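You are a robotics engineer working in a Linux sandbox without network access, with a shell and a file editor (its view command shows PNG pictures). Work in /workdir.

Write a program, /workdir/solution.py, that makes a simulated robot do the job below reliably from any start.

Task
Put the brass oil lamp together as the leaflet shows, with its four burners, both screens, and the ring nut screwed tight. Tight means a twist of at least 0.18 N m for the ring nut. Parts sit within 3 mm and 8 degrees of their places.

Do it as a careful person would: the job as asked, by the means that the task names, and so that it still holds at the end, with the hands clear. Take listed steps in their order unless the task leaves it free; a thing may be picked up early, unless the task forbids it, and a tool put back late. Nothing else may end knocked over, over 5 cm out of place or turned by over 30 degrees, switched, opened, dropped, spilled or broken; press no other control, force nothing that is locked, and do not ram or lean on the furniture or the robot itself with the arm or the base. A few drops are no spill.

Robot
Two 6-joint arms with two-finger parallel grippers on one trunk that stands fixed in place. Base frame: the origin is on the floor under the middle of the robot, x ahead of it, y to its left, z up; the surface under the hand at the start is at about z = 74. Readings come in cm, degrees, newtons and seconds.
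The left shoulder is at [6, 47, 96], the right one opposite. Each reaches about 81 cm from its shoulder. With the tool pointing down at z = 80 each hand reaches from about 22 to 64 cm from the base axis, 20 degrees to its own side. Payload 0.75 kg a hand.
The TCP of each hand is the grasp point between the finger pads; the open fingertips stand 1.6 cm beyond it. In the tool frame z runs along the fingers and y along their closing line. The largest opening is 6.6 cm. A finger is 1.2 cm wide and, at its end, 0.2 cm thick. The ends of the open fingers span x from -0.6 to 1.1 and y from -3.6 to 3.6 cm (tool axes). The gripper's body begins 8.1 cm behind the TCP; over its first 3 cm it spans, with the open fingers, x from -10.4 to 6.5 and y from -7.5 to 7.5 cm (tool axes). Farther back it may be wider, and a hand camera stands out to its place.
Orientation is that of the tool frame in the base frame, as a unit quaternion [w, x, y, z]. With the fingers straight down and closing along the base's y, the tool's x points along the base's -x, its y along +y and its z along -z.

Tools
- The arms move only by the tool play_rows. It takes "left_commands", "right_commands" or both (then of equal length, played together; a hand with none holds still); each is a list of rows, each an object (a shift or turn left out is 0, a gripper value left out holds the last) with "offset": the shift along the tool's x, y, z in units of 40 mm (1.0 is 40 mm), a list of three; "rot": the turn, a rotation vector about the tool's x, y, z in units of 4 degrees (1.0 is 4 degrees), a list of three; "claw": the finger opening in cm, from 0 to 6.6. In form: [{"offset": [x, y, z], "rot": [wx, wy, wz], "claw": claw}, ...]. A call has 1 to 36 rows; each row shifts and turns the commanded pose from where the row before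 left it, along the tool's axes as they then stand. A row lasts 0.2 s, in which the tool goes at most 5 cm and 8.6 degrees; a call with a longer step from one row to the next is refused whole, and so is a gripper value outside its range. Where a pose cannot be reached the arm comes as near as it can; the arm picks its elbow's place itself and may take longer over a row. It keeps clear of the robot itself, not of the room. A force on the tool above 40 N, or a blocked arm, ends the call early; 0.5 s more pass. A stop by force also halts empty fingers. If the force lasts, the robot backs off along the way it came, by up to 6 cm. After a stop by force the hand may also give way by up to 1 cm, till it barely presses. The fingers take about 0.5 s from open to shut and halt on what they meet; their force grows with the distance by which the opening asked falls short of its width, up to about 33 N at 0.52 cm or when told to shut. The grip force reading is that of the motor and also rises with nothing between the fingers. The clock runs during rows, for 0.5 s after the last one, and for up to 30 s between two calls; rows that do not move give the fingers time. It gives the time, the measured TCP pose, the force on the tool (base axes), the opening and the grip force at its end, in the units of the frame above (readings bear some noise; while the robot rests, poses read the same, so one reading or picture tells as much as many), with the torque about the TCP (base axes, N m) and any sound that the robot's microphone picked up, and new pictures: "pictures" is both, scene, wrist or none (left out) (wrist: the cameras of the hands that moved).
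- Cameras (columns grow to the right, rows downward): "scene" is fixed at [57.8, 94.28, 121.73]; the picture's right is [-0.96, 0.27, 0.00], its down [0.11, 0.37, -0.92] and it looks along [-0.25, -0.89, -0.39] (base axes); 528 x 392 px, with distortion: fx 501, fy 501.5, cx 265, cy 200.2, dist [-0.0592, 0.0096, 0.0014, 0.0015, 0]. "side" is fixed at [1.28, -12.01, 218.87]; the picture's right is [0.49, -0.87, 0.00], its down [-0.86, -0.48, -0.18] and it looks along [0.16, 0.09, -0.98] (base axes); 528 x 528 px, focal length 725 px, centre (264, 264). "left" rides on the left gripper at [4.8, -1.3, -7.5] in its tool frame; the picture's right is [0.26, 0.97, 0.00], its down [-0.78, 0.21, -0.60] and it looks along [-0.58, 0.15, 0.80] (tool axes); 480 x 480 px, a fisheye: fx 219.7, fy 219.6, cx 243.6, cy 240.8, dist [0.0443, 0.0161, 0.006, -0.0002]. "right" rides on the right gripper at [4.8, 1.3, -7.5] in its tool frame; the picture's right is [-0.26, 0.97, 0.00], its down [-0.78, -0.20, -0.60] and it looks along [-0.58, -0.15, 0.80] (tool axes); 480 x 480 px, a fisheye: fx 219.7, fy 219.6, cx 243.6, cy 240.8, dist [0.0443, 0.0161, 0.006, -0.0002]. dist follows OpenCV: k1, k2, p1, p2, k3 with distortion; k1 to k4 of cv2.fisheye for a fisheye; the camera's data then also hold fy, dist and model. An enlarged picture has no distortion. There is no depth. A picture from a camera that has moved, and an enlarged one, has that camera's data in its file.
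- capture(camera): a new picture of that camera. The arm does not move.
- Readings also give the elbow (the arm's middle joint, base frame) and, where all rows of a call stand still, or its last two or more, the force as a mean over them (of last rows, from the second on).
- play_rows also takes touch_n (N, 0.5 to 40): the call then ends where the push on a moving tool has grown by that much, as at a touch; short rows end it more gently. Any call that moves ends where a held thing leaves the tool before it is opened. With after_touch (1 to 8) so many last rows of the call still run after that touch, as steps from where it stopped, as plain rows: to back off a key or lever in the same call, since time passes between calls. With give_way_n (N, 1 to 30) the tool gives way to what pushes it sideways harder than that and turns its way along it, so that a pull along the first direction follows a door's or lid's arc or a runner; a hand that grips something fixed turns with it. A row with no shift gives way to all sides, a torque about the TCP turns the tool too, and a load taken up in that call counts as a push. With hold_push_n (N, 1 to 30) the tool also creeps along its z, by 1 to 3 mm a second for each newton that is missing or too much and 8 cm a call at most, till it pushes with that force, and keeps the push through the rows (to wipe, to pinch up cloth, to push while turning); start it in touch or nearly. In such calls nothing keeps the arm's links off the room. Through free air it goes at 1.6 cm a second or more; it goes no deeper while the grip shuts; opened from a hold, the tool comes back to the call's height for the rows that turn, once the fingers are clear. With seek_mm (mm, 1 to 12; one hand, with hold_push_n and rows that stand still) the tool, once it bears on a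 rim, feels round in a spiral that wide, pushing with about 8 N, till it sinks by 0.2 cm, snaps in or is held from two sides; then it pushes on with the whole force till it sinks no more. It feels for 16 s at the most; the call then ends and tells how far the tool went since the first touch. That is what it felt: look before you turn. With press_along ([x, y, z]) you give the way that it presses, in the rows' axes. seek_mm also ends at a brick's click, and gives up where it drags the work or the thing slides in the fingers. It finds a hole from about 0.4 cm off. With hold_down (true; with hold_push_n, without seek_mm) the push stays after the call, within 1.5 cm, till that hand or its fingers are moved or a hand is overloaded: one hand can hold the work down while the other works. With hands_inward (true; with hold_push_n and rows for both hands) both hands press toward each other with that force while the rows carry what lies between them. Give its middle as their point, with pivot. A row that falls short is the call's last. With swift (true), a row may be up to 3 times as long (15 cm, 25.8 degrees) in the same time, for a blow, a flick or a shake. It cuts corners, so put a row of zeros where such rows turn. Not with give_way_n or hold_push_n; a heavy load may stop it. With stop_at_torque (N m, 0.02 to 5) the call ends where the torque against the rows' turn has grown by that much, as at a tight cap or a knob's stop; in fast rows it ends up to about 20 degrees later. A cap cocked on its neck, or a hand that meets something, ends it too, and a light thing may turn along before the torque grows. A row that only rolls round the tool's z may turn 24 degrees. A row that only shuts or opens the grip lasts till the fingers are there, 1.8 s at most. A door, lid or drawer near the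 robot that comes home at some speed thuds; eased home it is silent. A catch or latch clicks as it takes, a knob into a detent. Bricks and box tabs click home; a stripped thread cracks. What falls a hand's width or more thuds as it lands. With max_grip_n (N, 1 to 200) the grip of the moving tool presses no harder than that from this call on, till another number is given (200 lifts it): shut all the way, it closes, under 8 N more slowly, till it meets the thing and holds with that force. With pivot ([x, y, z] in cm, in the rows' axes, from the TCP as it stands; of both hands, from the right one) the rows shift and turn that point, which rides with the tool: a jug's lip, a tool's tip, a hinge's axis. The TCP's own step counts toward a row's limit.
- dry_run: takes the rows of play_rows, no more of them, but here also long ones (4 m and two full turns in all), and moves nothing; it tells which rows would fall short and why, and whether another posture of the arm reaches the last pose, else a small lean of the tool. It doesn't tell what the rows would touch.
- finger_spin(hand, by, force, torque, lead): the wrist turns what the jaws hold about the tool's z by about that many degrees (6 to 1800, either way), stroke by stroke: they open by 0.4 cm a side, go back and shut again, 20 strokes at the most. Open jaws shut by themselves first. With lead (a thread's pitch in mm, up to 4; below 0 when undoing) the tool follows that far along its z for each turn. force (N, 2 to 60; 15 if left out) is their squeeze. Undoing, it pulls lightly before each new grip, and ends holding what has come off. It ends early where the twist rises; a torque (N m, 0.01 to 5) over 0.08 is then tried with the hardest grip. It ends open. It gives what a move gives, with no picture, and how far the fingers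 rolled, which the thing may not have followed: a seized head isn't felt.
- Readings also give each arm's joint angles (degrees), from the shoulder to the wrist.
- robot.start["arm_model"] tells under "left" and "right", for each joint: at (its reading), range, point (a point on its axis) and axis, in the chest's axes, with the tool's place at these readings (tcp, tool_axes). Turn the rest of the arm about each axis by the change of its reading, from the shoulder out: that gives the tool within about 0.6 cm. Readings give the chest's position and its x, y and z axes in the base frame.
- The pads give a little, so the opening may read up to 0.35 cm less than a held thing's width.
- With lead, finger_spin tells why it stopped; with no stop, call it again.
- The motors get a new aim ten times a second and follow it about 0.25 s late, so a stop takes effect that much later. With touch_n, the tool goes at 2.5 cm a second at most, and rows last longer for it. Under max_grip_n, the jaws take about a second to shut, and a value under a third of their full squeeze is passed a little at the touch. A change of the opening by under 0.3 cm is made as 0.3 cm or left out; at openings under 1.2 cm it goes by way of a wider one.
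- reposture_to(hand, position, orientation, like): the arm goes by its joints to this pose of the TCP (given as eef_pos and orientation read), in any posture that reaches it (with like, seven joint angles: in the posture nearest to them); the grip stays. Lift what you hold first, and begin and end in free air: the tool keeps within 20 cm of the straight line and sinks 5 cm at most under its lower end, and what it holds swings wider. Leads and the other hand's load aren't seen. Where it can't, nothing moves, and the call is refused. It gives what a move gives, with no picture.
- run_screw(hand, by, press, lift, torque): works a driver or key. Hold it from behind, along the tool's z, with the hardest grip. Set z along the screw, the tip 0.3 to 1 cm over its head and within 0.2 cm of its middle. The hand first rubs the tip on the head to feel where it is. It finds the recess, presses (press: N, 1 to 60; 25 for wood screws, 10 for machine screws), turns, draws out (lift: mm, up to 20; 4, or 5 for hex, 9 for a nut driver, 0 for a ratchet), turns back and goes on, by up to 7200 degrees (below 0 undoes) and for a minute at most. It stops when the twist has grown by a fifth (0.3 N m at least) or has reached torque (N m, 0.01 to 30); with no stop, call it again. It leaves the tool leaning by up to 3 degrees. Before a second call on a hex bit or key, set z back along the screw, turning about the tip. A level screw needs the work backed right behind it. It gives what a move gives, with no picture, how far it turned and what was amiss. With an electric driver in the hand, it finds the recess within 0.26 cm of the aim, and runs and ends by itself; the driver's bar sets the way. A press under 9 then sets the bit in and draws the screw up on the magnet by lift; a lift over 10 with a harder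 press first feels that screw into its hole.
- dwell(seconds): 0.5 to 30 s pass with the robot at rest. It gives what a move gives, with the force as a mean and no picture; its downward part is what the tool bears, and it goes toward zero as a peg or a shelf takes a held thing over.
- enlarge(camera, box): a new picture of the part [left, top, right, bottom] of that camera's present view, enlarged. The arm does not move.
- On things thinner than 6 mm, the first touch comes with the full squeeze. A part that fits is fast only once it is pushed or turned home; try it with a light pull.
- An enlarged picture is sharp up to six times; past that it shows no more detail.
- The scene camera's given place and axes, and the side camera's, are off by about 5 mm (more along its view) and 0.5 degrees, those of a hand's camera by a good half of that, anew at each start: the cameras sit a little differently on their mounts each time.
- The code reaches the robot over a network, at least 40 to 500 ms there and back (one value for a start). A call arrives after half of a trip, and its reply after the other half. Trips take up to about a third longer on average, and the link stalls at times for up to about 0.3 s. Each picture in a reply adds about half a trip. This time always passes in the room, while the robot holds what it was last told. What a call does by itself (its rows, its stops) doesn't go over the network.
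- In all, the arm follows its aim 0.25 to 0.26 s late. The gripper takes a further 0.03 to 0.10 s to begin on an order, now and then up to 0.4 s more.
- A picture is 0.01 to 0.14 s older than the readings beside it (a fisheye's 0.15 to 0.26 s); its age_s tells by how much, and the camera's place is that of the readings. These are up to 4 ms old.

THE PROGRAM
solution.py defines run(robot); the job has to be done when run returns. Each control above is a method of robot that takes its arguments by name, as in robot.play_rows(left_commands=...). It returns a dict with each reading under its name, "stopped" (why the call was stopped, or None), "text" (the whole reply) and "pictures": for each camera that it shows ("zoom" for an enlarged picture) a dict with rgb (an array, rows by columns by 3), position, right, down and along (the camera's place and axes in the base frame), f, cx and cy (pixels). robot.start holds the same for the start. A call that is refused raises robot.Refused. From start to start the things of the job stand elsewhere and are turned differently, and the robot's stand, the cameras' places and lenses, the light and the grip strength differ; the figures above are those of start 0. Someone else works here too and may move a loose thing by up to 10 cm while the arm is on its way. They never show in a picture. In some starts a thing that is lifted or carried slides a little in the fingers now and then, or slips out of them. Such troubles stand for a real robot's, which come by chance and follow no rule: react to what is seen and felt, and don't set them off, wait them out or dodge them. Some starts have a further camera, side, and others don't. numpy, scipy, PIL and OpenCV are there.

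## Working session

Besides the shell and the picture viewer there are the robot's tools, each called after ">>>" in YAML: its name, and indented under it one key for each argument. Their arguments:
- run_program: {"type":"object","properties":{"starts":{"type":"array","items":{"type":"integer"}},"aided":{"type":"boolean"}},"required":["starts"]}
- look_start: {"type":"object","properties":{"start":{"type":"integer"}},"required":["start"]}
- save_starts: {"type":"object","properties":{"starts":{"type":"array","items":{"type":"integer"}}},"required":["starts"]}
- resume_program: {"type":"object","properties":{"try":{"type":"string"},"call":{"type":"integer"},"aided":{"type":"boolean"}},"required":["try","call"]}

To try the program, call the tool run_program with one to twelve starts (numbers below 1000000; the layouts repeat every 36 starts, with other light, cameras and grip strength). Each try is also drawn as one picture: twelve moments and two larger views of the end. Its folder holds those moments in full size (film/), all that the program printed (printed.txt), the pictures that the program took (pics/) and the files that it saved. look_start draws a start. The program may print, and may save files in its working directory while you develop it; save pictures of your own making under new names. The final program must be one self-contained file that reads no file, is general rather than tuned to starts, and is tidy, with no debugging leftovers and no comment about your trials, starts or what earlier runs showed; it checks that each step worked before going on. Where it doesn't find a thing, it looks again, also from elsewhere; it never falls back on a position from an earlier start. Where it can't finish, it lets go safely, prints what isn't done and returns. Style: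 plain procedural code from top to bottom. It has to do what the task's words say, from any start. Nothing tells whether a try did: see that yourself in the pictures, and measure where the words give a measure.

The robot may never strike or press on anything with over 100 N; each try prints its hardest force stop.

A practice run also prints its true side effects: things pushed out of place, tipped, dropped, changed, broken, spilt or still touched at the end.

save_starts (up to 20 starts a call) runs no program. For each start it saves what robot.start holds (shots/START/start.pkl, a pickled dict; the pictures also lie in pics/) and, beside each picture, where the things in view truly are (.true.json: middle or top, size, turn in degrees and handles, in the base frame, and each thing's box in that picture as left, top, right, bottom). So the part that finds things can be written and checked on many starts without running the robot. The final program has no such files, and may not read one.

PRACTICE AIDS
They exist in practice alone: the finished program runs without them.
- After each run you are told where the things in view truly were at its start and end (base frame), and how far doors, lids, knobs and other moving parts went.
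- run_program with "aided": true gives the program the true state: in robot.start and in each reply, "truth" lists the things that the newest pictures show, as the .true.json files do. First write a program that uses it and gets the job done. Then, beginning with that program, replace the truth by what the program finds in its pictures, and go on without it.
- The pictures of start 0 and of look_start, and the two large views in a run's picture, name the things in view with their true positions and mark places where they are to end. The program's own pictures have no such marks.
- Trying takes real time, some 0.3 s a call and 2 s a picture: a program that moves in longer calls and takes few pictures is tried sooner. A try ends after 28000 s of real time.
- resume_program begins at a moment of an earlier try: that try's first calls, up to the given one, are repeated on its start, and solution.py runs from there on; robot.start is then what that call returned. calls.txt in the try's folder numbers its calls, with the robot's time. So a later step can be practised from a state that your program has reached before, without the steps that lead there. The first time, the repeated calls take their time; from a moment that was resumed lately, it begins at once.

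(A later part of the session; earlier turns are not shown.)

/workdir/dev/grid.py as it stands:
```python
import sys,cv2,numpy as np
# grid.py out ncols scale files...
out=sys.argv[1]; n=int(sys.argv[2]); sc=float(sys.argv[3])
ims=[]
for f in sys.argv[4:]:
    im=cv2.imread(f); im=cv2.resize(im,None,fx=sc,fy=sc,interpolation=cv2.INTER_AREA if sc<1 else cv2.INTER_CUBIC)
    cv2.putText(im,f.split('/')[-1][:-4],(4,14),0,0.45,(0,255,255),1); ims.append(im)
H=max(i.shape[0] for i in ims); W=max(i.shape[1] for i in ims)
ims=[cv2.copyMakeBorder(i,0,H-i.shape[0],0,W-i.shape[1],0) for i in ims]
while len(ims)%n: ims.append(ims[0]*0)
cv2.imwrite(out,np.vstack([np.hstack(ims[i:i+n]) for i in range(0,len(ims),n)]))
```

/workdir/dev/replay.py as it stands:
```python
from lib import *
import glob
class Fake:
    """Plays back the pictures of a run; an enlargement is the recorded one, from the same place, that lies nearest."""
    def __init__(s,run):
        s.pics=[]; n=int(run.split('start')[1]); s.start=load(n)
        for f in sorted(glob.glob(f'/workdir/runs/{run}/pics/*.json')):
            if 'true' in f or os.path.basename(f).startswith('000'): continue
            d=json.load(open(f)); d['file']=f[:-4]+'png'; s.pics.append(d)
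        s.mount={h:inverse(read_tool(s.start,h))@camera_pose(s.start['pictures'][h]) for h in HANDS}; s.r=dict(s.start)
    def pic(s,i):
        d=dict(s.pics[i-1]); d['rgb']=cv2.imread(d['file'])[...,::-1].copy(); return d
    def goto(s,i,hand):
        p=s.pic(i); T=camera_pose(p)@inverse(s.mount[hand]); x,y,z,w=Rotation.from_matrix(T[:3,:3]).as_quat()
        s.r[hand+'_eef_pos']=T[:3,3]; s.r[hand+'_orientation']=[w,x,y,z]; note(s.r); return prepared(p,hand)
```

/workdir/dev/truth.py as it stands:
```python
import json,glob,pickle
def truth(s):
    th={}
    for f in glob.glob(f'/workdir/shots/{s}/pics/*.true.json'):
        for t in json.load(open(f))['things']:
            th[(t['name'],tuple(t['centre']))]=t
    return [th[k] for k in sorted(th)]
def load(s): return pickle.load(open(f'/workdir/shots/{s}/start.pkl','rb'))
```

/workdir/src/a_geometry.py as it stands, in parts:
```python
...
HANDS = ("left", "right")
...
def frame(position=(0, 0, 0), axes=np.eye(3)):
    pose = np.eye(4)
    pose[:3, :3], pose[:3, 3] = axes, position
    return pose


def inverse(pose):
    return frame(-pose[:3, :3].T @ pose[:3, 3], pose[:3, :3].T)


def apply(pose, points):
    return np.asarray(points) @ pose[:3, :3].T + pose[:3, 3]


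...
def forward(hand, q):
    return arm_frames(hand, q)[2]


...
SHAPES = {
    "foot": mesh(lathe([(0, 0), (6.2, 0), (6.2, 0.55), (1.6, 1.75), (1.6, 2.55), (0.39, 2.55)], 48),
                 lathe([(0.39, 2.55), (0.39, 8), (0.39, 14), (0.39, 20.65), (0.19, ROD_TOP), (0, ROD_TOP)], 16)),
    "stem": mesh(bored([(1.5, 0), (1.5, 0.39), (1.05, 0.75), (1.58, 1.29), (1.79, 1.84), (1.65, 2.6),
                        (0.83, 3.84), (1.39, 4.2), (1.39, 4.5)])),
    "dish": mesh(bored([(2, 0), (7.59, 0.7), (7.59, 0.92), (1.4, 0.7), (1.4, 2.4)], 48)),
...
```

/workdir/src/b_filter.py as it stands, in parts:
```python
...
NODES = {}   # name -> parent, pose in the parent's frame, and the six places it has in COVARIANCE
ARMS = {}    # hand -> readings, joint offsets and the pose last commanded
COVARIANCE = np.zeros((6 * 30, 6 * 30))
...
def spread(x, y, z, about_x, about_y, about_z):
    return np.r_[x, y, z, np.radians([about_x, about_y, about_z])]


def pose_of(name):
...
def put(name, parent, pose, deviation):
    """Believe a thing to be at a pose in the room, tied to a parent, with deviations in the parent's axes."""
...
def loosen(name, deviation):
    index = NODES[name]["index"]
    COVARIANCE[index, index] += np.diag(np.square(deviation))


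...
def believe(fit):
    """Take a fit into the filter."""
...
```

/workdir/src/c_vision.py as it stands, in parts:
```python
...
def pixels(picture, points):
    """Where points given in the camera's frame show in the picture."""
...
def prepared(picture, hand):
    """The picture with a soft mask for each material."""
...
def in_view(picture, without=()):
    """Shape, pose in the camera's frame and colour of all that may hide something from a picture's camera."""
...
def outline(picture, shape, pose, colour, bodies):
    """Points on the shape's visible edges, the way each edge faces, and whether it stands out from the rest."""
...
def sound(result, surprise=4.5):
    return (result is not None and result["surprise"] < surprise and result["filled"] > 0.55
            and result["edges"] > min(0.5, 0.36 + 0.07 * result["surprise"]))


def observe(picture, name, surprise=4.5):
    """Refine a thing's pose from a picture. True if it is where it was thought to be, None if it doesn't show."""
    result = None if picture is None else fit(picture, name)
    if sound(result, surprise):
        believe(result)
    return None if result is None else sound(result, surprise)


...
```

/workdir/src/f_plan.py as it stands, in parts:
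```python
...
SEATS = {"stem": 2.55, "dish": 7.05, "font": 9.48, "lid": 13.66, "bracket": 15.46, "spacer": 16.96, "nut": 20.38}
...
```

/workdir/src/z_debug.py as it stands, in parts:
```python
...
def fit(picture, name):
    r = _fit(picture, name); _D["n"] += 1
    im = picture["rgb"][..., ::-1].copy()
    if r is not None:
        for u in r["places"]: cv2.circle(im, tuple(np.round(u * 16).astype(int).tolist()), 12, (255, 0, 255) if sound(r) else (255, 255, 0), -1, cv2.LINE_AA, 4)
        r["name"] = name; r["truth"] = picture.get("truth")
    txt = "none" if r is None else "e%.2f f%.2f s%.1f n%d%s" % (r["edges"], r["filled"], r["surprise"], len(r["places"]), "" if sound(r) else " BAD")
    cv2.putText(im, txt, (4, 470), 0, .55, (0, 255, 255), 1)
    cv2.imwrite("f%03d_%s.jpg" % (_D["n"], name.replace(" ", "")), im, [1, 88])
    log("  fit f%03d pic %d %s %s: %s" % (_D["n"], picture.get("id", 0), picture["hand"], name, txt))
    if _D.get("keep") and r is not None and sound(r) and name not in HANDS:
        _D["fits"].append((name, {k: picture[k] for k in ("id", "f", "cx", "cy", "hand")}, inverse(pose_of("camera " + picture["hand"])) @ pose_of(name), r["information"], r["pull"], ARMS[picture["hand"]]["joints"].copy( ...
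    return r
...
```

```bash
cd /workdir; r=runs/022_start6; grep -n "spacer" $r/log.txt | grep -e "->" | cut -c1-175 | awk 'NR<=14 || NR>30' | head -50; ls $r | grep spacer | tr '\n' ' '
```

```text
65:  45.0      -> spacer at [ 49.4  -37.76  74.  ] moved [-0.12 -0.07 -0.  ] [-0.01 -0.   -0.  ] true [49.0, -37.8, 75.4] yaw -71.0 tilt 0 err [ 0.4   0.04 -0.05]
519: 351.4      -> spacer at [ 49.08 -37.83  74.  ] moved [0.03 0.02 0.  ] [-0. -0. -0.] true [49.0, -37.8, 75.4] yaw -71.0 tilt 0 err [ 0.08 -0.03 -0.05]
1342: 815.9      -> spacer at [ 49.13 -37.66  74.  ] moved [0.02 0.12 0.  ] [-0. -0.  0.] true [49.0, -37.8, 75.4] yaw -71.0 tilt 0 err [ 0.13  0.14 -0.05]
1346: 819.9      -> spacer at [ 49.11 -37.66  74.  ] moved [-0.02  0.    0.  ] [-0. -0. -0.] true [49.0, -37.8, 75.4] yaw -71.0 tilt 0 err [ 0.11  0.14 -0.05]
1349: 822.0      -> spacer at [ 49.12 -37.67  74.  ] moved [ 0. -0. -0.] [-0. -0.  0.] true [49.0, -37.8, 75.4] yaw -71.0 tilt 0 err [ 0.12  0.13 -0.05]
1355: 828.9      -> spacer at [ 49.14 -37.66  77.86] moved [ 0.01 -0.   -0.03] [-0.1  -0.16  0.  ] true [49.0, -37.8, 79.3] yaw -70.0 tilt 0 err [ 0.13  0.14 -0.09]
1358: 836.1      -> spacer at [37.96  6.74 98.22] moved [-0.   -0.   -0.01] [ 0.05  0.01 -0.  ] true [38.0, 6.7, 99.6] yaw 18.0 tilt 0 err [-0.04  0.03 -0.03]
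1368: 840.2      -> spacer at [38.01  6.83 98.28] moved [-0.  0. -0.] [ 0.03  0.01 -0.  ] true [38.0, 6.7, 99.6] yaw 18.0 tilt 0 err [0.01 0.12 0.03]
1372: 840.2      -> spacer at [37.97  6.76 98.46] moved [-0.07 -0.04  0.19] [0.06 0.03 0.  ] true [38.0, 6.8, 99.6] yaw 18.0 tilt 0 err [-0.03 -0.05  0.21]
1377: 843.2      -> spacer at [37.93  6.82 96.76] moved [ 0.  0. -0.] [-0.03 -0.    0.  ] true [38.0, 6.8, 97.8] yaw 19.0 tilt 0 err [-0.07  0.01  0.31]
1381: 843.2      -> spacer at [37.92  6.82 96.79] moved [-0.01 -0.01  0.03] [ 0.03  0.01 -0.  ] true [37.9, 6.8, 97.9] yaw 19.0 tilt 0 err [0.02 0.01 0.24]
1386: 845.5      -> spacer at [37.79  6.74 95.46] moved [-0. -0. -0.] [-0.05  0.01 -0.  ] true [37.8, 6.8, 96.5] yaw 19.0 tilt 0 err [-0.01 -0.05  0.31]
1390: 845.5      -> spacer at [37.79  6.74 95.44] moved [-0.    0.   -0.02] [-0.06  0.06 -0.  ] true [37.8, 6.8, 96.5] yaw 19.0 tilt 0 err [-0.01 -0.05  0.29]
1395: 847.5      -> spacer at [37.79  6.79 95.39] moved [0. 0. 0.] [ 0.01 -0.02  0.  ] true [37.8, 6.8, 96.5] yaw 18.0 tilt 0 err [-0.02 -0.01  0.24]
1475: 866.5      -> spacer at [37.97  6.85 93.25] moved [-0.   -0.   -0.01] [-0.04  0.03 -0.  ] true [38.0, 6.8, 94.3] yaw 18.0 tilt 0 err [-0.04  0.04  0.3 ]
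1481: 869.7      -> spacer at [37.98  6.88 91.28] moved [-0. -0.  0.] [-0.09  0.05 -0.  ] true [38.0, 6.9, 92.3] yaw 18.0 tilt 0 err [-0.02 -0.02  0.33]
1485: 869.7      -> spacer at [37.98  6.87 91.31] moved [ 0.   -0.    0.01] [ 0.15 -0.09 -0.  ] true [38.0, 6.9, 92.3] yaw 18.0 tilt 0 err [-0.02 -0.03  0.36]
1492: 874.5      -> spacer at [37.97  6.82 91.24] moved [0.02 0.   0.3 ] [0.32 0.19 0.  ] true [38.0, 6.9, 92.3] yaw 18.0 tilt 0 err [-0.03 -0.09  0.29]
1494: 874.5      -> spacer at [37.96  6.84 91.29] moved [-0.01  0.02  0.04] [-0.26 -0.16 -0.  ] true [38.0, 6.9, 92.3] yaw 18.0 tilt 0 err [-0.04 -0.06  0.34]
1513: 891.7      -> spacer at [37.89  6.89 91.29] moved [-0.07  0.05 -0.  ] [0.01 0.   0.  ] true [38.0, 6.9, 92.3] yaw 18.0 tilt 0 err [-0.11 -0.01  0.34]
1517: 895.7      -> spacer at [37.92  6.86 91.28] moved [ 0.03 -0.03 -0.  ] [ 0. -0.  0.] true [38.0, 6.9, 92.3] yaw 18.0 tilt 0 err [-0.08 -0.04  0.33]
1520: 897.9      -> spacer at [37.93  6.85 91.28] moved [ 0.01 -0.01 -0.  ] [0. 0. 0.] true [38.0, 6.9, 92.3] yaw 18.0 tilt 0 err [-0.07 -0.06  0.33]
1526: 904.5      -> spacer at [37.87  6.85 96.18] moved [ 0.02 -0.02 -0.1 ] [-0.06  0.03  0.  ] true [37.9, 6.9, 97.4] yaw 18.0 tilt 0 err [-0.03 -0.05  0.13]
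1529: 907.0      -> spacer at [37.87  6.7  97.95] moved [ 0.   -0.   -0.01] [-0.01  0.03  0.  ] true [37.9, 6.7, 99.2] yaw 3.0 tilt 1 err [-0.02  0.    0.1 ]
1539: 911.5      -> spacer at [37.95  6.64 98.23] moved [ 0. -0. -0.] [-0.03  0.01  0.  ] true [38.0, 6.7, 99.5] yaw 3.0 tilt 0 err [-0.04 -0.05  0.08]
1543: 911.5      -> spacer at [38.    6.66 98.28] moved [-0.02 -0.02  0.04] [-0.12 -0.01 -0.  ] true [38.0, 6.7, 99.5] yaw 3.0 tilt 0 err [ 0.   -0.03  0.13]
1548: 914.7      -> spacer at [38.15  6.81 96.73] moved [-0.  0. -0.] [0.09 0.04 0.  ] true [38.1, 6.8, 97.9] yaw 3.0 tilt 0 err [0.05 0.01 0.18]
1552: 914.7      -> spacer at [38.14  6.81 96.73] moved [-0.01  0.    0.01] [-0.02 -0.05 -0.  ] true [38.1, 6.8, 97.9] yaw 3.0 tilt 0 err [0.03 0.01 0.18]
1557: 917.0      -> spacer at [38.01  6.87 95.8 ] moved [-0.  0. -0.] [0.07 0.04 0.  ] true [38.0, 6.8, 97.0] yaw 3.0 tilt 0 err [0.01 0.07 0.15]
1561: 917.0      -> spacer at [38.01  6.87 95.8 ] moved [-0.   -0.01  0.  ] [-0.02 -0.02 -0.  ] true [38.0, 6.9, 97.0] yaw 3.0 tilt 0 err [ 0.   -0.04  0.15]
1566: 919.1      -> spacer at [37.92  6.83 95.28] moved [-0.  0. -0.] [0.04 0.02 0.  ] true [37.9, 6.8, 96.5] yaw 3.0 tilt 0 err [0.02 0.02 0.13]
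1570: 919.1      -> spacer at [37.91  6.82 95.3 ] moved [-0.   -0.01  0.02] [-0.04 -0.01 -0.  ] true [37.9, 6.8, 96.5] yaw 3.0 tilt 1 err [0.02 0.01 0.15]
1576: 921.7      -> spacer at [37.92  6.79 94.58] moved [-0.  0. -0.] [0.04 0.02 0.  ] true [37.9, 6.8, 95.8] yaw 3.0 tilt 0 err [ 0.01 -0.    0.13]
1580: 921.7      -> spacer at [37.92  6.78 94.56] moved [ 0.   -0.01 -0.02] [0.02 0.02 0.  ] true [37.9, 6.8, 95.8] yaw 3.0 tilt 0 err [ 0.02 -0.01  0.11]
1586: 924.4      -> spacer at [37.99  6.77 93.67] moved [-0.  0.  0.] [ 0.02  0.   -0.  ] true [38.0, 6.8, 94.9] yaw 3.0 tilt 0 err [-0.01 -0.03  0.12]
1590: 924.4      -> spacer at [37.99  6.77 93.68] moved [-0.    0.    0.02] [ 0. -0. -0.] true [38.0, 6.8, 94.9] yaw 3.0 tilt 0 err [-0.02 -0.03  0.13]
1596: 927.8      -> spacer at [38.04  6.75 91.22] moved [0. 0. 0.] [0.13 0.06 0.  ] true [38.0, 6.8, 92.3] yaw 3.0 tilt 0 err [ 0.04 -0.05  0.27]
1600: 927.8      -> spacer at [38.02  6.78 91.27] moved [-0.    0.02  0.02] [-0.09 -0.08  0.  ] true [38.0, 6.8, 92.3] yaw 3.0 tilt 0 err [ 0.02 -0.02  0.32]
1607: 932.9      -> spacer at [37.99  6.8  91.15] moved [ 0.01 -0.01  0.2 ] [ 0.15 -0.12  0.  ] true [38.0, 6.8, 92.3] yaw 3.0 tilt 0 err [-0.01 -0.    0.2 ]
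1609: 932.9      -> spacer at [38.    6.81 91.23] moved [0.01 0.01 0.09] [-0.21 -0.03 -0.  ] true [38.0, 6.8, 92.3] yaw 3.0 tilt 0 err [-0.    0.01  0.28]
f009_spacerguess.jpg f011_spacerguess.jpg f012_spacerguess.jpg f033_spacer.jpg f167_spacer.jpg f460_spacer.jpg f461_spacer.jpg f462_spacer.jpg f463_spacer.jpg f464_spacer.jpg f467_spacer.jpg f469_spacer.jpg f471_spacer.jpg f473_spacer.jpg f475_spacer.jpg f477_spacer.jpg f479_spacer.jpg f481_spacer.jpg f483_spacer.jpg f485_spacer.jpg f487_spacer.jpg f489_spacer.jpg f491_spacer.jpg f493_spacer.jpg f495_spacer.jpg f497_spacer.jpg f499_spacer.jpg f501_spacer.jpg f503_spacer.jpg f505_spacer.jpg f507_spacer.jpg f509_spacer.jpg f511_spacer.jpg f513_spacer.jpg f515_spacer.jpg f517_spacer.jpg f518_spacer.jpg f519_spacer.jpg f520_spacer.jpg f521_spacer.jpg f522_spacer.jpg f523_spacer.jpg f524_spacer.jpg f527_spacer.jpg f529_spacer.jpg f531_spacer.jpg f533_spacer.jpg f535_spacer.jpg f537_spacer.jpg f539_spacer.jpg f541_spacer.jpg f543_spacer.jpg f545_spacer.jpg f547_spacer.jpg f549_spacer.jpg f551_spacer.jpg f553_spacer.jpg f554_spacer.jpg f555_spacer.jpg state_18spacer.pkl state_19spacer.pkl 
```

```bash
cd /workdir; r=runs/022_start6; python dev/grid.py dev/g.png 3 1.0 $r/f461* $r/f464* $r/f467* $r/f469* $r/f518* $r/f519*; sed -n '1359,1381p' $r/log.txt | cut -c1-170
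```

```text
 836.1 > insert right spacer
 836.1 > watch left
 840.2   move left call 595 [ 32.71  18.79 102.56] az -60 tilt 40 miss [ 0.13 -0.01 -0.01] 0.4 F [1.2, 1.6, 4.4] w 6.59
 840.2 > check_lamp left
 840.2   fit f465 pic 324 left foot: e0.71 f0.98 s1.6 n160
 840.2      -> foot at [37.99  6.88 73.99] moved [ 0.02  0.09 -0.  ] [-0.01 -0.   -0.  ] true [37.9, 6.8, 84.5] yaw 9.0 tilt 0 err [0.08 0.08 0.04]
 840.2   fit f466 pic 325 right foot: e0.81 f1.00 s1.5 n72
 840.2      -> foot at [37.92  6.77 73.99] moved [-0.07 -0.11 -0.  ] [ 0. -0. -0.] true [37.9, 6.8, 84.5] yaw 9.0 tilt 0 err [ 0.01 -0.03  0.04]
 840.2   fit f467 pic 325 right spacer: e0.74 f0.94 s0.2 n217
 840.2      -> spacer at [38.01  6.83 98.28] moved [-0.  0. -0.] [ 0.03  0.01 -0.  ] true [38.0, 6.7, 99.6] yaw 18.0 tilt 0 err [0.01 0.12 0.03]
 840.2   fit f468 pic 326 left foot: e0.82 f0.99 s2.0 n98
 840.2      -> foot at [37.95  6.73 73.99] moved [ 0.03 -0.03 -0.  ] [-0.01 -0.01 -0.  ] true [37.9, 6.8, 84.5] yaw 9.0 tilt 0 err [ 0.04 -0.06  0.04]
 840.2   fit f469 pic 326 left spacer: e0.66 f0.79 s1.8 n127
 840.2      -> spacer at [37.97  6.76 98.46] moved [-0.07 -0.04  0.19] [0.06 0.03 0.  ] true [38.0, 6.8, 99.6] yaw 18.0 tilt 0 err [-0.03 -0.05  0.21]
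 843.2   move right call 599 [37.84  6.68 99.34] az 59 tilt 25 miss [-0.04 -0.02  0.27] 0.5 F [12.0, 17.9, 1.5] w 2.69
 843.2   fit f470 pic 327 right foot: e0.80 f1.00 s1.1 n91
 843.2      -> foot at [37.96  6.79 73.99] moved [-0.01 -0.01 -0.  ] [ 0. -0.  0.] true [37.9, 6.8, 84.5] yaw 9.0 tilt 0 err [ 0.05 -0.    0.04]
 843.2   fit f471 pic 327 right spacer: e0.75 f0.96 s0.2 n243
 843.2      -> spacer at [37.93  6.82 96.76] moved [ 0.  0. -0.] [-0.03 -0.    0.  ] true [38.0, 6.8, 97.8] yaw 19.0 tilt 0 err [-0.07  0.01  0.31]
 843.2   fit f472 pic 328 left foot: e0.81 f0.98 s0.6 n121
 843.2      -> foot at [37.97  6.8  73.99] moved [ 0.  0. -0.] [-0. -0. -0.] true [37.9, 6.8, 84.5] yaw 9.0 tilt 0 err [ 0.05 -0.    0.04]
 843.2   fit f473 pic 328 left spacer: e0.69 f0.87 s0.7 n153
 843.2      -> spacer at [37.92  6.82 96.79] moved [-0.01 -0.01  0.03] [ 0.03  0.01 -0.  ] true [37.9, 6.8, 97.9] yaw 19.0 tilt 0 err [0.02 0.01 0.24]
```

View /workdir/dev/g.png

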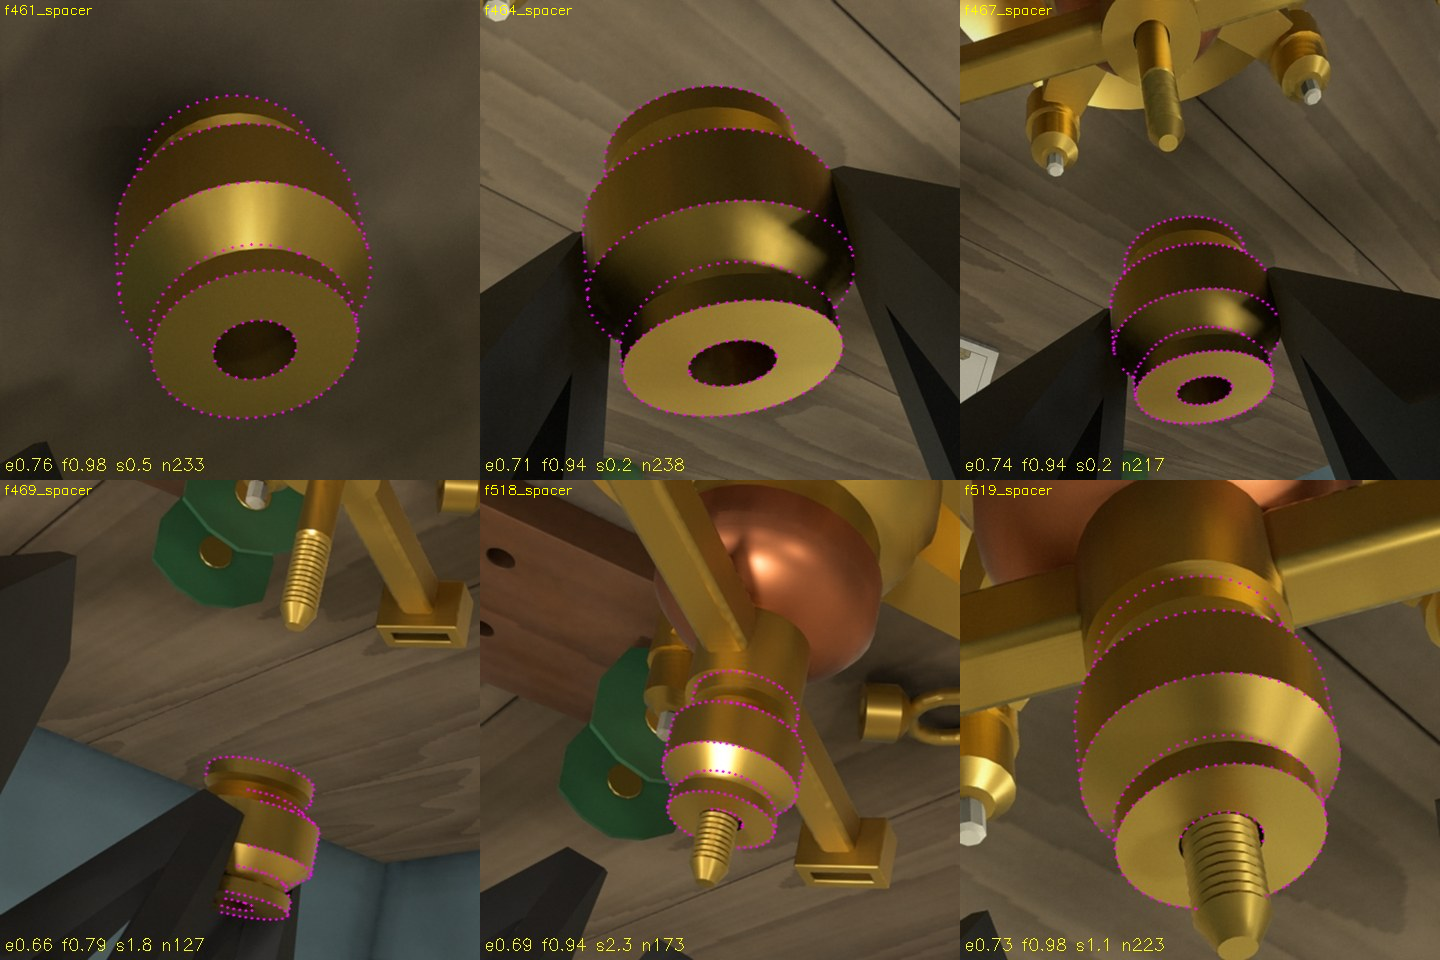

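```bash
cd /workdir; r=runs/022_start6; python dev/grid.py dev/g.png 3 1.0 $r/f465* $r/f466* $r/f468* $r/f470* $r/f472* $r/f516*; for s in 2 3 6 7; do for d in runs/02[12]_start$s; do [ -d $d ] && (echo $d; grep -A8 "> confirm" $d/log.txt | grep -e "->" | awk '{print $3, $(NF-2),$(NF-1),$NF}' | tr '\n' ';'; echo); done; done
```

```text
runs/022_start2
stem [-0.16 -0.42 -0.06];stem [-0.1 -0.37 -0.01];dish [-0.06 -0.16 0.02];dish [-0.09 -0.15 0.03];font [-0.13 -0.22 0.01];font [-0.13 -0.22 0.03];burner [-0.19 -0.21 0.07];burner [-0.2 -0.2 0.07];burner [-0.18 -0.2 0.03];burner [-0.17 -0.19 0.04];burner [-0.11 -0.23 -0.02];burner [-0.12 -0.21 -0.01];burner [-0.14 -0.24 -0.04];burner [-0.14 -0.24 -0.02];lid [-0.09 -0.2 -0.04];bracket [-0.1 -0.16 0.05];bracket [-0.1 -0.15 0.04];spacer [-0.13 -0.32 0.15];spacer [-0.11 -0.32 0.17];
runs/021_start3

runs/022_start6
stem -0.02 0. ];stem [-0. -0.02 -0.01];dish [0.15 0.09 0.01];dish [0.14 0.09 0.01];font 0.03 -0.01 -0.01];font 0.02 -0.01 -0.02];burner 0.08 -0.08 -0.02];burner 0.07 -0.07 -0.02];burner [-0.01 0.04 -0.03];burner 0. 0.04 -0.03];burner -0.07 -0. ];burner -0.06 -0. ];burner [-0.01 -0.02 -0.04];burner [-0.01 -0.01 -0.02];lid 0.03 0.05 -0.02];bracket 0.05 -0.03 -0.02];bracket -0.03 -0. ];spacer [-0.03 -0.09 0.29];spacer [-0.04 -0.06 0.34];spacer -0. 0.2 ];spacer [-0. 0.01 0.28];nut 0.07 0.22 -0.02];screen 0.11 0.09 -0.03];screen 0.09 0.11 -0.03];screen 0.03 -0.03 0.02];screen 0.01 -0. 0.02];
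runs/022_start7
stem [-0.74 -0.31 0.04];stem [-0.73 -0.32 0.04];dish [-0.74 -0.01 0.02];dish [-0.76 0.02 0.01];font [-0.67 -0.19 0.01];font [-0.66 -0.19 0.02];burner [-0.76 -0.22 0.01];burner [-0.78 -0.19 0.03];burner [-0.72 -0.11 0.03];burner [-0.7 -0.13 0.07];burner [-0.66 -0.22 0.05];burner [-0.64 -0.23 0.01];burner [-0.49 -0.32 -0.06];burner [-0.57 -0.3 -0.02];lid [-0.64 -0.2 0.01];bracket [-0.68 -0.21 0.03];bracket [-0.68 -0.18 0.04];spacer [-0.7 -0.21 0.08];spacer [-0.68 -0.23 0.08];nut [-0.6 -0.15 -0.04];nut [-0.6 -0.14 -0.04];screen [-0.65 -0.33 0.05];screen [-0.67 -0.32 0.05];screen [-0.68 -0.27 -0.01];screen [-0.7 -0.27 -0.01];
```

View /workdir/dev/g.png

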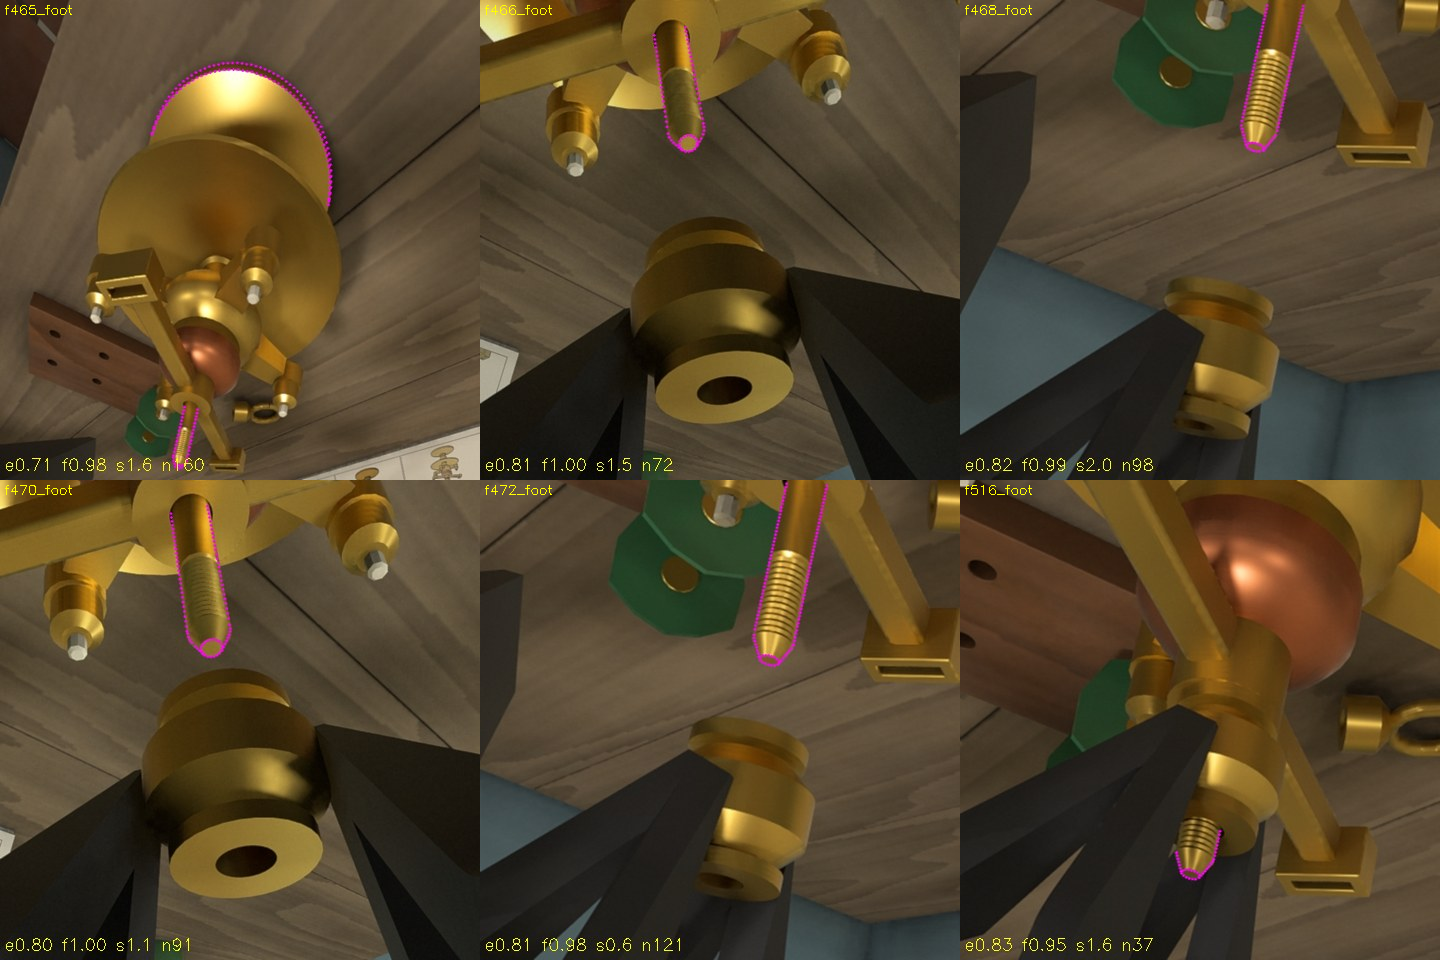

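```bash
cd /workdir; python - <<'E'
import json,glob,collections
S=collections.defaultdict(collections.Counter)
for f in glob.glob('shots/*/pics/*.true.json')+glob.glob('shots/*/*.true.json'):
    d=json.load(open(f)); d=d if isinstance(d,list) else d.get('things',d)
    for t in d: S[t['name']][(tuple(t.get('size',())),t['centre'][2] if t.get('tilt',0)<3 else None)]+=1
for k,v in S.items(): print(k,v.most_common(4))
E
grep -n "err" runs/022_start6/log.txt | grep -e "-> \(foot\|stem\|dish\|font\|lid\|bracket\|nut\)" | awk '{print $4, $NF}' | tr -d ']' | awk '{if($1!=p){printf "\n%s:",$1;p=$1} printf " %s",$2}' | grep -v "^foot" | awk -F: '{a[$1]=a[$1] $2} END{for(k in a) print k, a[k]}' | cut -c1-600
```

```text
lamp foot [(((12.4, 12.1, 21.1), 84.5), 144)]
baluster stem [(((3.6, 3.6, 4.5), 76.2), 144)]
drip dish [(((15.2, 15.2, 2.4), 75.2), 144)]
oil font [(((10.7, 10.7, 4.2), 76.1), 144)]
wick burner [(((1.6, 1.6, 3.2), 75.6), 564), (((1.6, 1.6, 3.2), None), 12)]
copper lid [(((4.8, 4.8, 1.8), 74.9), 144)]
screen bracket [(((16.2, 2.4, 1.5), 74.7), 144)]
ball spacer [(((2.8, 2.8, 2.7), 75.4), 144)]
green screen [(((0.4, 5.6, 7.3), 78.2), 284), (((0.4, 5.6, 7.3), None), 4)]
ring nut [(((4.4, 2.4, 6.1), None), 144)]
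burner holder [(((11.5, 18.5, 1.7), 74.8), 144)]
leaflet [(((42.0, 19.3, 26.5), 87.3), 44)]
 
dish       0.04 0.28 0.05 -0.03 0.19 0.14 0.14  0.09 0.12 0.09  0.03 0.02 0.05 0.05  -0.04 0.01 0.01
nut  -0.08 -0.08  -0.08 -0.09 -0.04 -0.04 -0.04 -0.03 -0.03 -0.02
lid         0.01 -0.06  0.01 -0.02  0.01 -0.01 -0.03 -0.02
font          -0.01 -0.06  0.02 0.08 0.02 0.02 0.02 -0.05 -0.05 -0.07 -0.01   0.05 0.04 0.02 0.02 0.02 0.03 -0.01  0.06 0.07 0.01 0.02 -0.01 -0.02 -0.03   -0.01 -0.01 -0.01 -0.01 -0.01 -0.01 -0.01 -0.01 -0.01 -0.01 -0.03 -0.03 -0.03 -0.02 -0.03 -0.03 -0.03 -0.03 -0.03 -0.03 -0.02 -0.03 -0.01 -0.01 -0.01 -0.01 -0.01 -0.01 -0.01 -0.01 -0.01 -0.01 -0.01 -0.01 -0.01 -0.01 -0.01 -0.01 -0.01 -0.01 -0.02 -0.03 -0.03 -0.03 -0.03 -0.03 -0.03 -0.03 -0.03 -0.03 -0.03
at  -0.02 -0.02 -0.02 0.03 0.06 -0.04   0.01  -0.08 0.03 -0.03 0.03 0.16 0.02 0.34 0.02 0.44 0.02  0.02 0.39 0.02 0.44 0.52 0.32 0.37 0.35 0.37 0.02 0.02 0.18 0.21 0.02   0.02 0.05 0.02 0.07 0.02 0.02 0.13 0.02 0.09 0.08 0.06 -0.02 0.05 0.04 0.05 0.03 -0.04 -0.03 -0.01 -0.02 0.01 0.02 -0.06 -0.06 -0.02 -0.02   -0.07 -0.06 -0.04 -0.04 -0.11 -0.11 -0.09 -0.09 -0.06 -0.06 -0.14 -0.14 -0.06 -0.05 0.02 0.01 0.01 0.01 0.01 0.01 0.01 0.01 0.02 0.02 0.02 0.02 0.02 0.02 0.02 0.02 0.03 0.03 0.03 0.02 0.03 0.03 0.03 0.04 0.04 0.04 0.04 0.04 0.04 0.04 0.04 0.04 0.04 0.04 0.04 0.04 0.04 0.04 0.04 0.04 0.04
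bracket  0.05 0.05 0.05 0.05 0.05 0.01 -0.06 -0.05 -0.05 -0.01 -0.09 0.03 0.02 -0.01 -0.03 -0.07 -0.06 -0.03 -0.03 -0.01 -0.03 -0.01 -0.01  0.01 0.01  -0.02 
stem  0.05 0.06 0.05 0.05 0.05 0.01  -0.19 -0.19 -0.17 -0.12  0.04  0.01 -0.06 0.05 -0.04 -0.01 0.01 0.03 0.02 0.01 0.01    -0.01 -0.01 -0.03 -0.05  -0.01
```

```bash
cd /workdir/dev; cat lib.py; cat > s1.py <<'E'
from replay import *
import pickle,sys
run='022_start6'
n,a,c,l,calls,done=pickle.load(open(f'../runs/{run}/state_19spacer.pkl','rb'))
NODES.update(n);ARMS.update(a);COVARIANCE[:]=c
F=Fake(run)
ims=[]
for i,h in ((351,'left'),(352,'right'),(353,'left')):
    for hh in HANDS:
        T=forward(hh,ARMS[hh]['joints']); x,y,z,w=Rotation.from_matrix(T[:3,:3]).as_quat(); F.r[hh+'_eef_pos']=T[:3,3];F.r[hh+'_orientation']=[w,x,y,z]
    p=F.goto(i,h)
    loosen('spacer',spread(.3,.3,.3,0.1,0.1,0))
    print(observe(p,'spacer'),observe(p,'spacer'))
    S=inverse(pose_of('camera '+h))@pose_of('spacer')
    im=p['rgb'][...,::-1].copy()
    for dz,col in ((0,(255,0,255)),(0.3,(0,255,0))):
        P=S@frame((0,0,-SEATS['spacer']-dz))
        a=np.linspace(0,6.3,30)
        for r,z in ((0.19,21.1),(0.39,20.65)):
            for u in pixels(p,apply(P,np.c_[r*np.cos(a),r*np.sin(a),z+0*a])): cv2.circle(im,tuple(np.round(u).astype(int).tolist()),1,col,-1)
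    ims.append(im)
cv2.imwrite('g.png',np.hstack(ims))
E
python s1.py
```

```text
import glob,sys,os
sys.path.insert(0,'/workdir/dev')
exec(''.join(open(f).read() for f in sorted(glob.glob('/workdir/src/[a-h]_*.py'))))
import pickle,json
from truth import truth,load
np.set_printoptions(precision=2,suppress=True,linewidth=200)
KEY={"lamp foot": "foot", "baluster stem": "stem", "drip dish": "dish", "oil font": "font", "copper lid": "lid", "screen bracket": "bracket",
        "ball spacer": "spacer", "ring nut": "nut", "wick burner": "burner", "green screen": "screen", "burner holder": "holder", "leaflet": "leaflet"}
def true_pose(t):
    k=KEY[t['name']]; R=rot_z(np.radians(t['yaw']+(45 if k=='font' else 90 if k=='leaflet' else 0)))@rot_x(np.radians(t['tilt']))
    M=frame(np.array(t['centre'])-R@SHAPES[k]['middle'],R)
    if t['tilt']==0 and abs(M[2,3]-74)<.15: M[2,3]=74
    return M
None NoneTraceback (most recent call last):
  File "/workdir/dev/s1.py", line 11, in <module>
    p=F.goto(i,h)
  File "/workdir/dev/replay.py", line 15, in goto
    s.r[hand+'_eef_pos']=T[:3,3]; s.r[hand+'_orientation']=[w,x,y,z]; note(s.r); return prepared(p,hand)
                                                                      ~~~~^^^^^
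  File "<string>", line 325, in note
TypeError: unsupported operand type(s) for -: 'NoneType' and 'float'
```

View /workdir/dev/g.png

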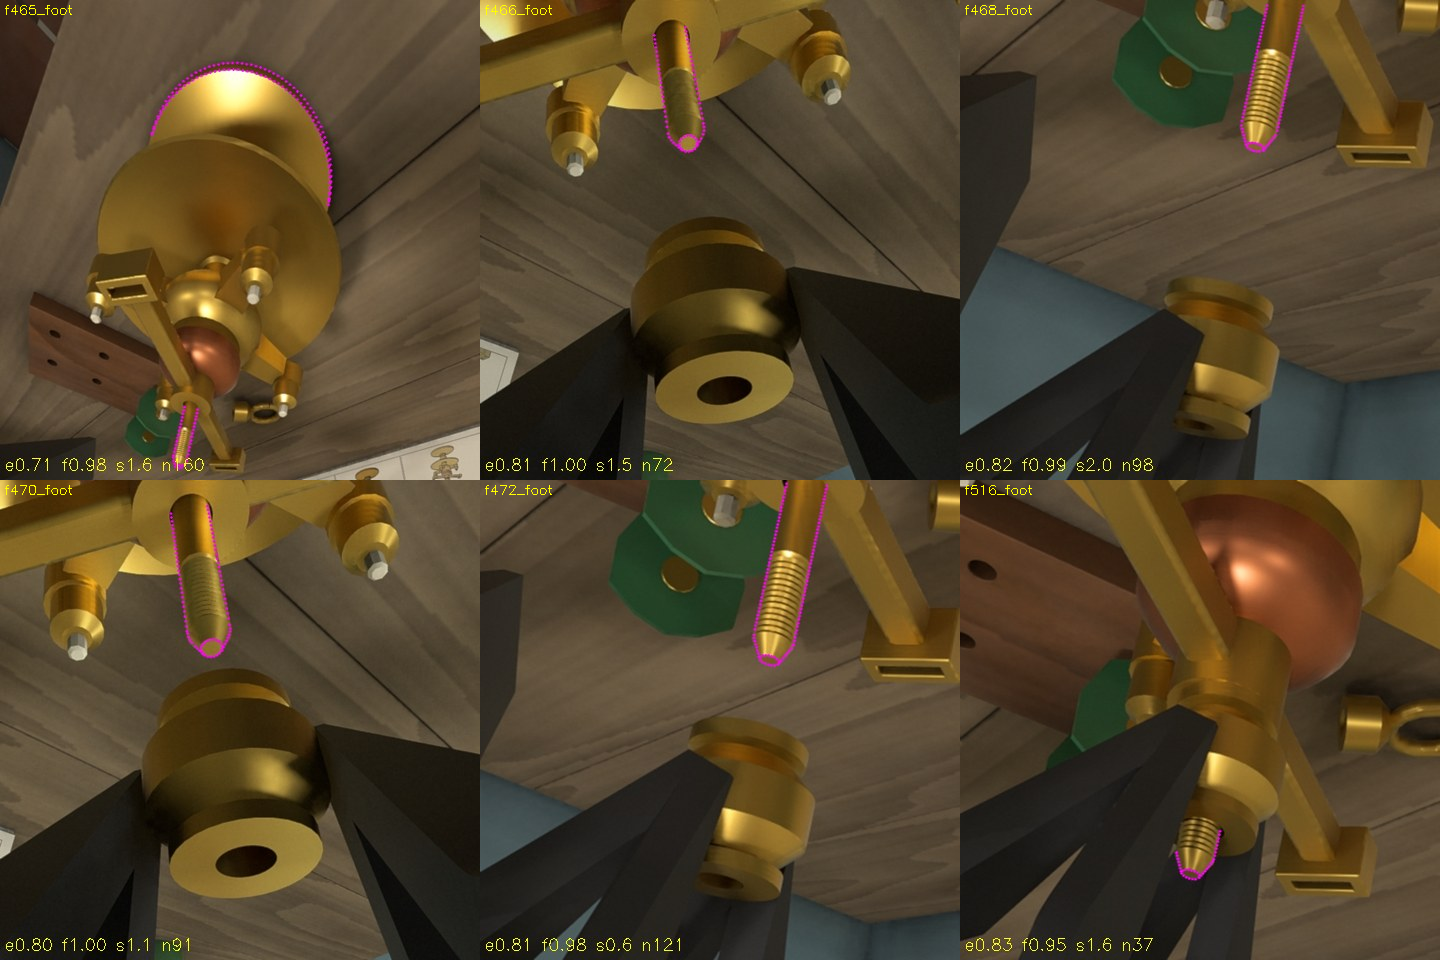

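```bash
cd /workdir/runs/022_start6; ls pics | wc -l; ls pics | grep -v true | grep png | sed -n '1,6p;345,358p' | tr '\n' ' '; cat pics/$(ls pics | grep -v true | grep json | sed -n '355p') | head -c 900; grep -n "enlarge" calls.txt | sed -n '340,345p' | cut -c1-200
```

```text
1160
000_left.png 000_right.png 000_scene.png 000_side.png 006_zoom.png 008_zoom.png 478_zoom.png 479_zoom.png 481_zoom.png 482_zoom.png 484_zoom.png 485_zoom.png 487_zoom.png 488_zoom.png 491_zoom.png 492_zoom.png 496_zoom.png 499_zoom.png 501_zoom.png 506_zoom.png {"position": [21.01, 12.19, 89.46], "right": [-0.2438, 0.9648, -0.0995], "down": [0.5159, 0.2159, 0.8289], "along": [0.8212, 0.1507, -0.5503], "f": 870.2, "cx": 184.5, "cy": 743.4, "age_s": 0.179}637:637 874.6 s enlarge
638:638 875.1 s enlarge
645:645 891.9 s enlarge
648:648 895.9 s enlarge
650:650 898.0 s enlarge
655:655 904.6 s enlarge
```

```bash
cd /workdir/dev; sed -i "s|for f in sorted(glob.glob(f'/workdir/runs/{run}/pics/\*.json')):|for f in sorted(glob.glob(f'/workdir/runs/{run}/pics/*.json'),key=lambda f:int(os.path.basename(f).split('_')[0])):|" replay.py; python s1.py
```

```text
False False
True True
True True
```

View /workdir/dev/g.png

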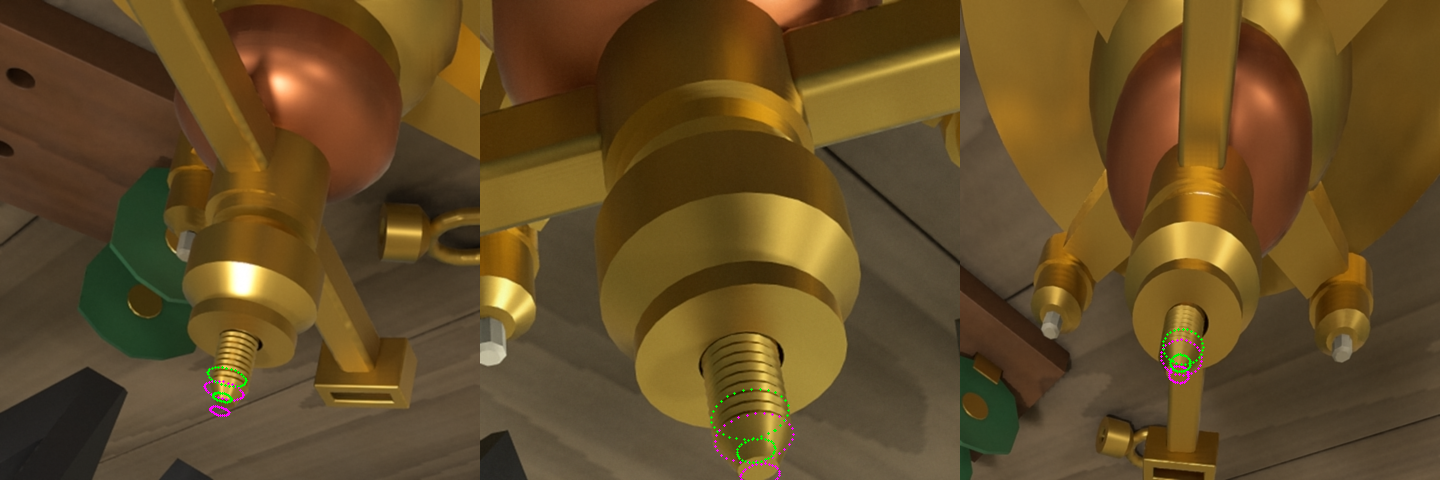

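```bash
cd /workdir/dev; cat > s2.py <<'E'
from replay import *
import pickle,sys
run='022_start6'
n,a,c,l,calls,done=pickle.load(open(f'../runs/{run}/state_19spacer.pkl','rb'))
NODES.update(n);ARMS.update(a);COVARIANCE[:]=c
F=Fake(run)
for hh in HANDS:
    T=forward(hh,ARMS[hh]['joints']); x,y,z,w=Rotation.from_matrix(T[:3,:3]).as_quat(); F.r[hh+'_eef_pos']=T[:3,3];F.r[hh+'_orientation']=[w,x,y,z]
F.r['right_gripper_width']=3.8
F.goto(352,'right'); pl=F.goto(351,'left'); pr=prepared(F.pic(352),'right')
print(pose_of('foot')[:3], pose_of('spacer')[:3,3])
ims=[]
put('spacer','foot',pose_of('spacer'),spread(.1,.1,.3,1,1,0))
for k in range(2):
  for p in (pl,pr):
    for nm in ('spacer','foot'):
        r=fit(p,nm); print(p['hand'],nm,None if r is None else (round(r['edges'],2),round(r['filled'],2),round(r['surprise'],1)))
        if sound(r): believe(r)
        if k: 
            im=p['rgb'][...,::-1].copy()
            if r:
                for u in r['places']: cv2.circle(im,tuple(np.round(u).astype(int).tolist()),1,(255,0,255),-1)
            S=inverse(pose_of('camera '+p['hand']))@pose_of(nm)
            loc,_,_=outline(p,SHAPES[nm],S,'brass',in_view(p,[nm]))
            for u in pixels(p,apply(S,loc)): cv2.circle(im,tuple(np.round(u).astype(int).tolist()),1,(0,255,0),-1)
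            ims.append(im)
        print('   ',NODES['spacer']['pose'][:3,3])
cv2.imwrite('g.png',np.hstack(ims))
E
python s2.py
```

```text
[[ 1.    0.02 -0.   37.97]
 [-0.02  1.    0.    6.81]
 [ 0.   -0.    1.   73.98]] [37.96  6.84 91.29]
left spacer (0.69, 0.93, 1.0)
    [ 0.05  0.07 17.19]
left foot (0.73, 0.98, 1.7)
    [ 0.01  0.07 17.03]
right spacer (0.74, 0.99, 1.5)
    [-0.    0.07 17.06]
right foot (0.64, 1.0, 1.1)
    [ 0.01  0.04 17.02]
left spacer (0.69, 0.94, 0.4)
    [ 0.01  0.04 17.02]
left foot (0.75, 0.99, 0.6)
    [ 0.01  0.05 17.01]
right spacer (0.75, 0.98, 0.6)
    [ 0.01  0.04 17.02]
right foot (0.67, 1.0, 0.5)
    [ 0.01  0.04 17.02]
```

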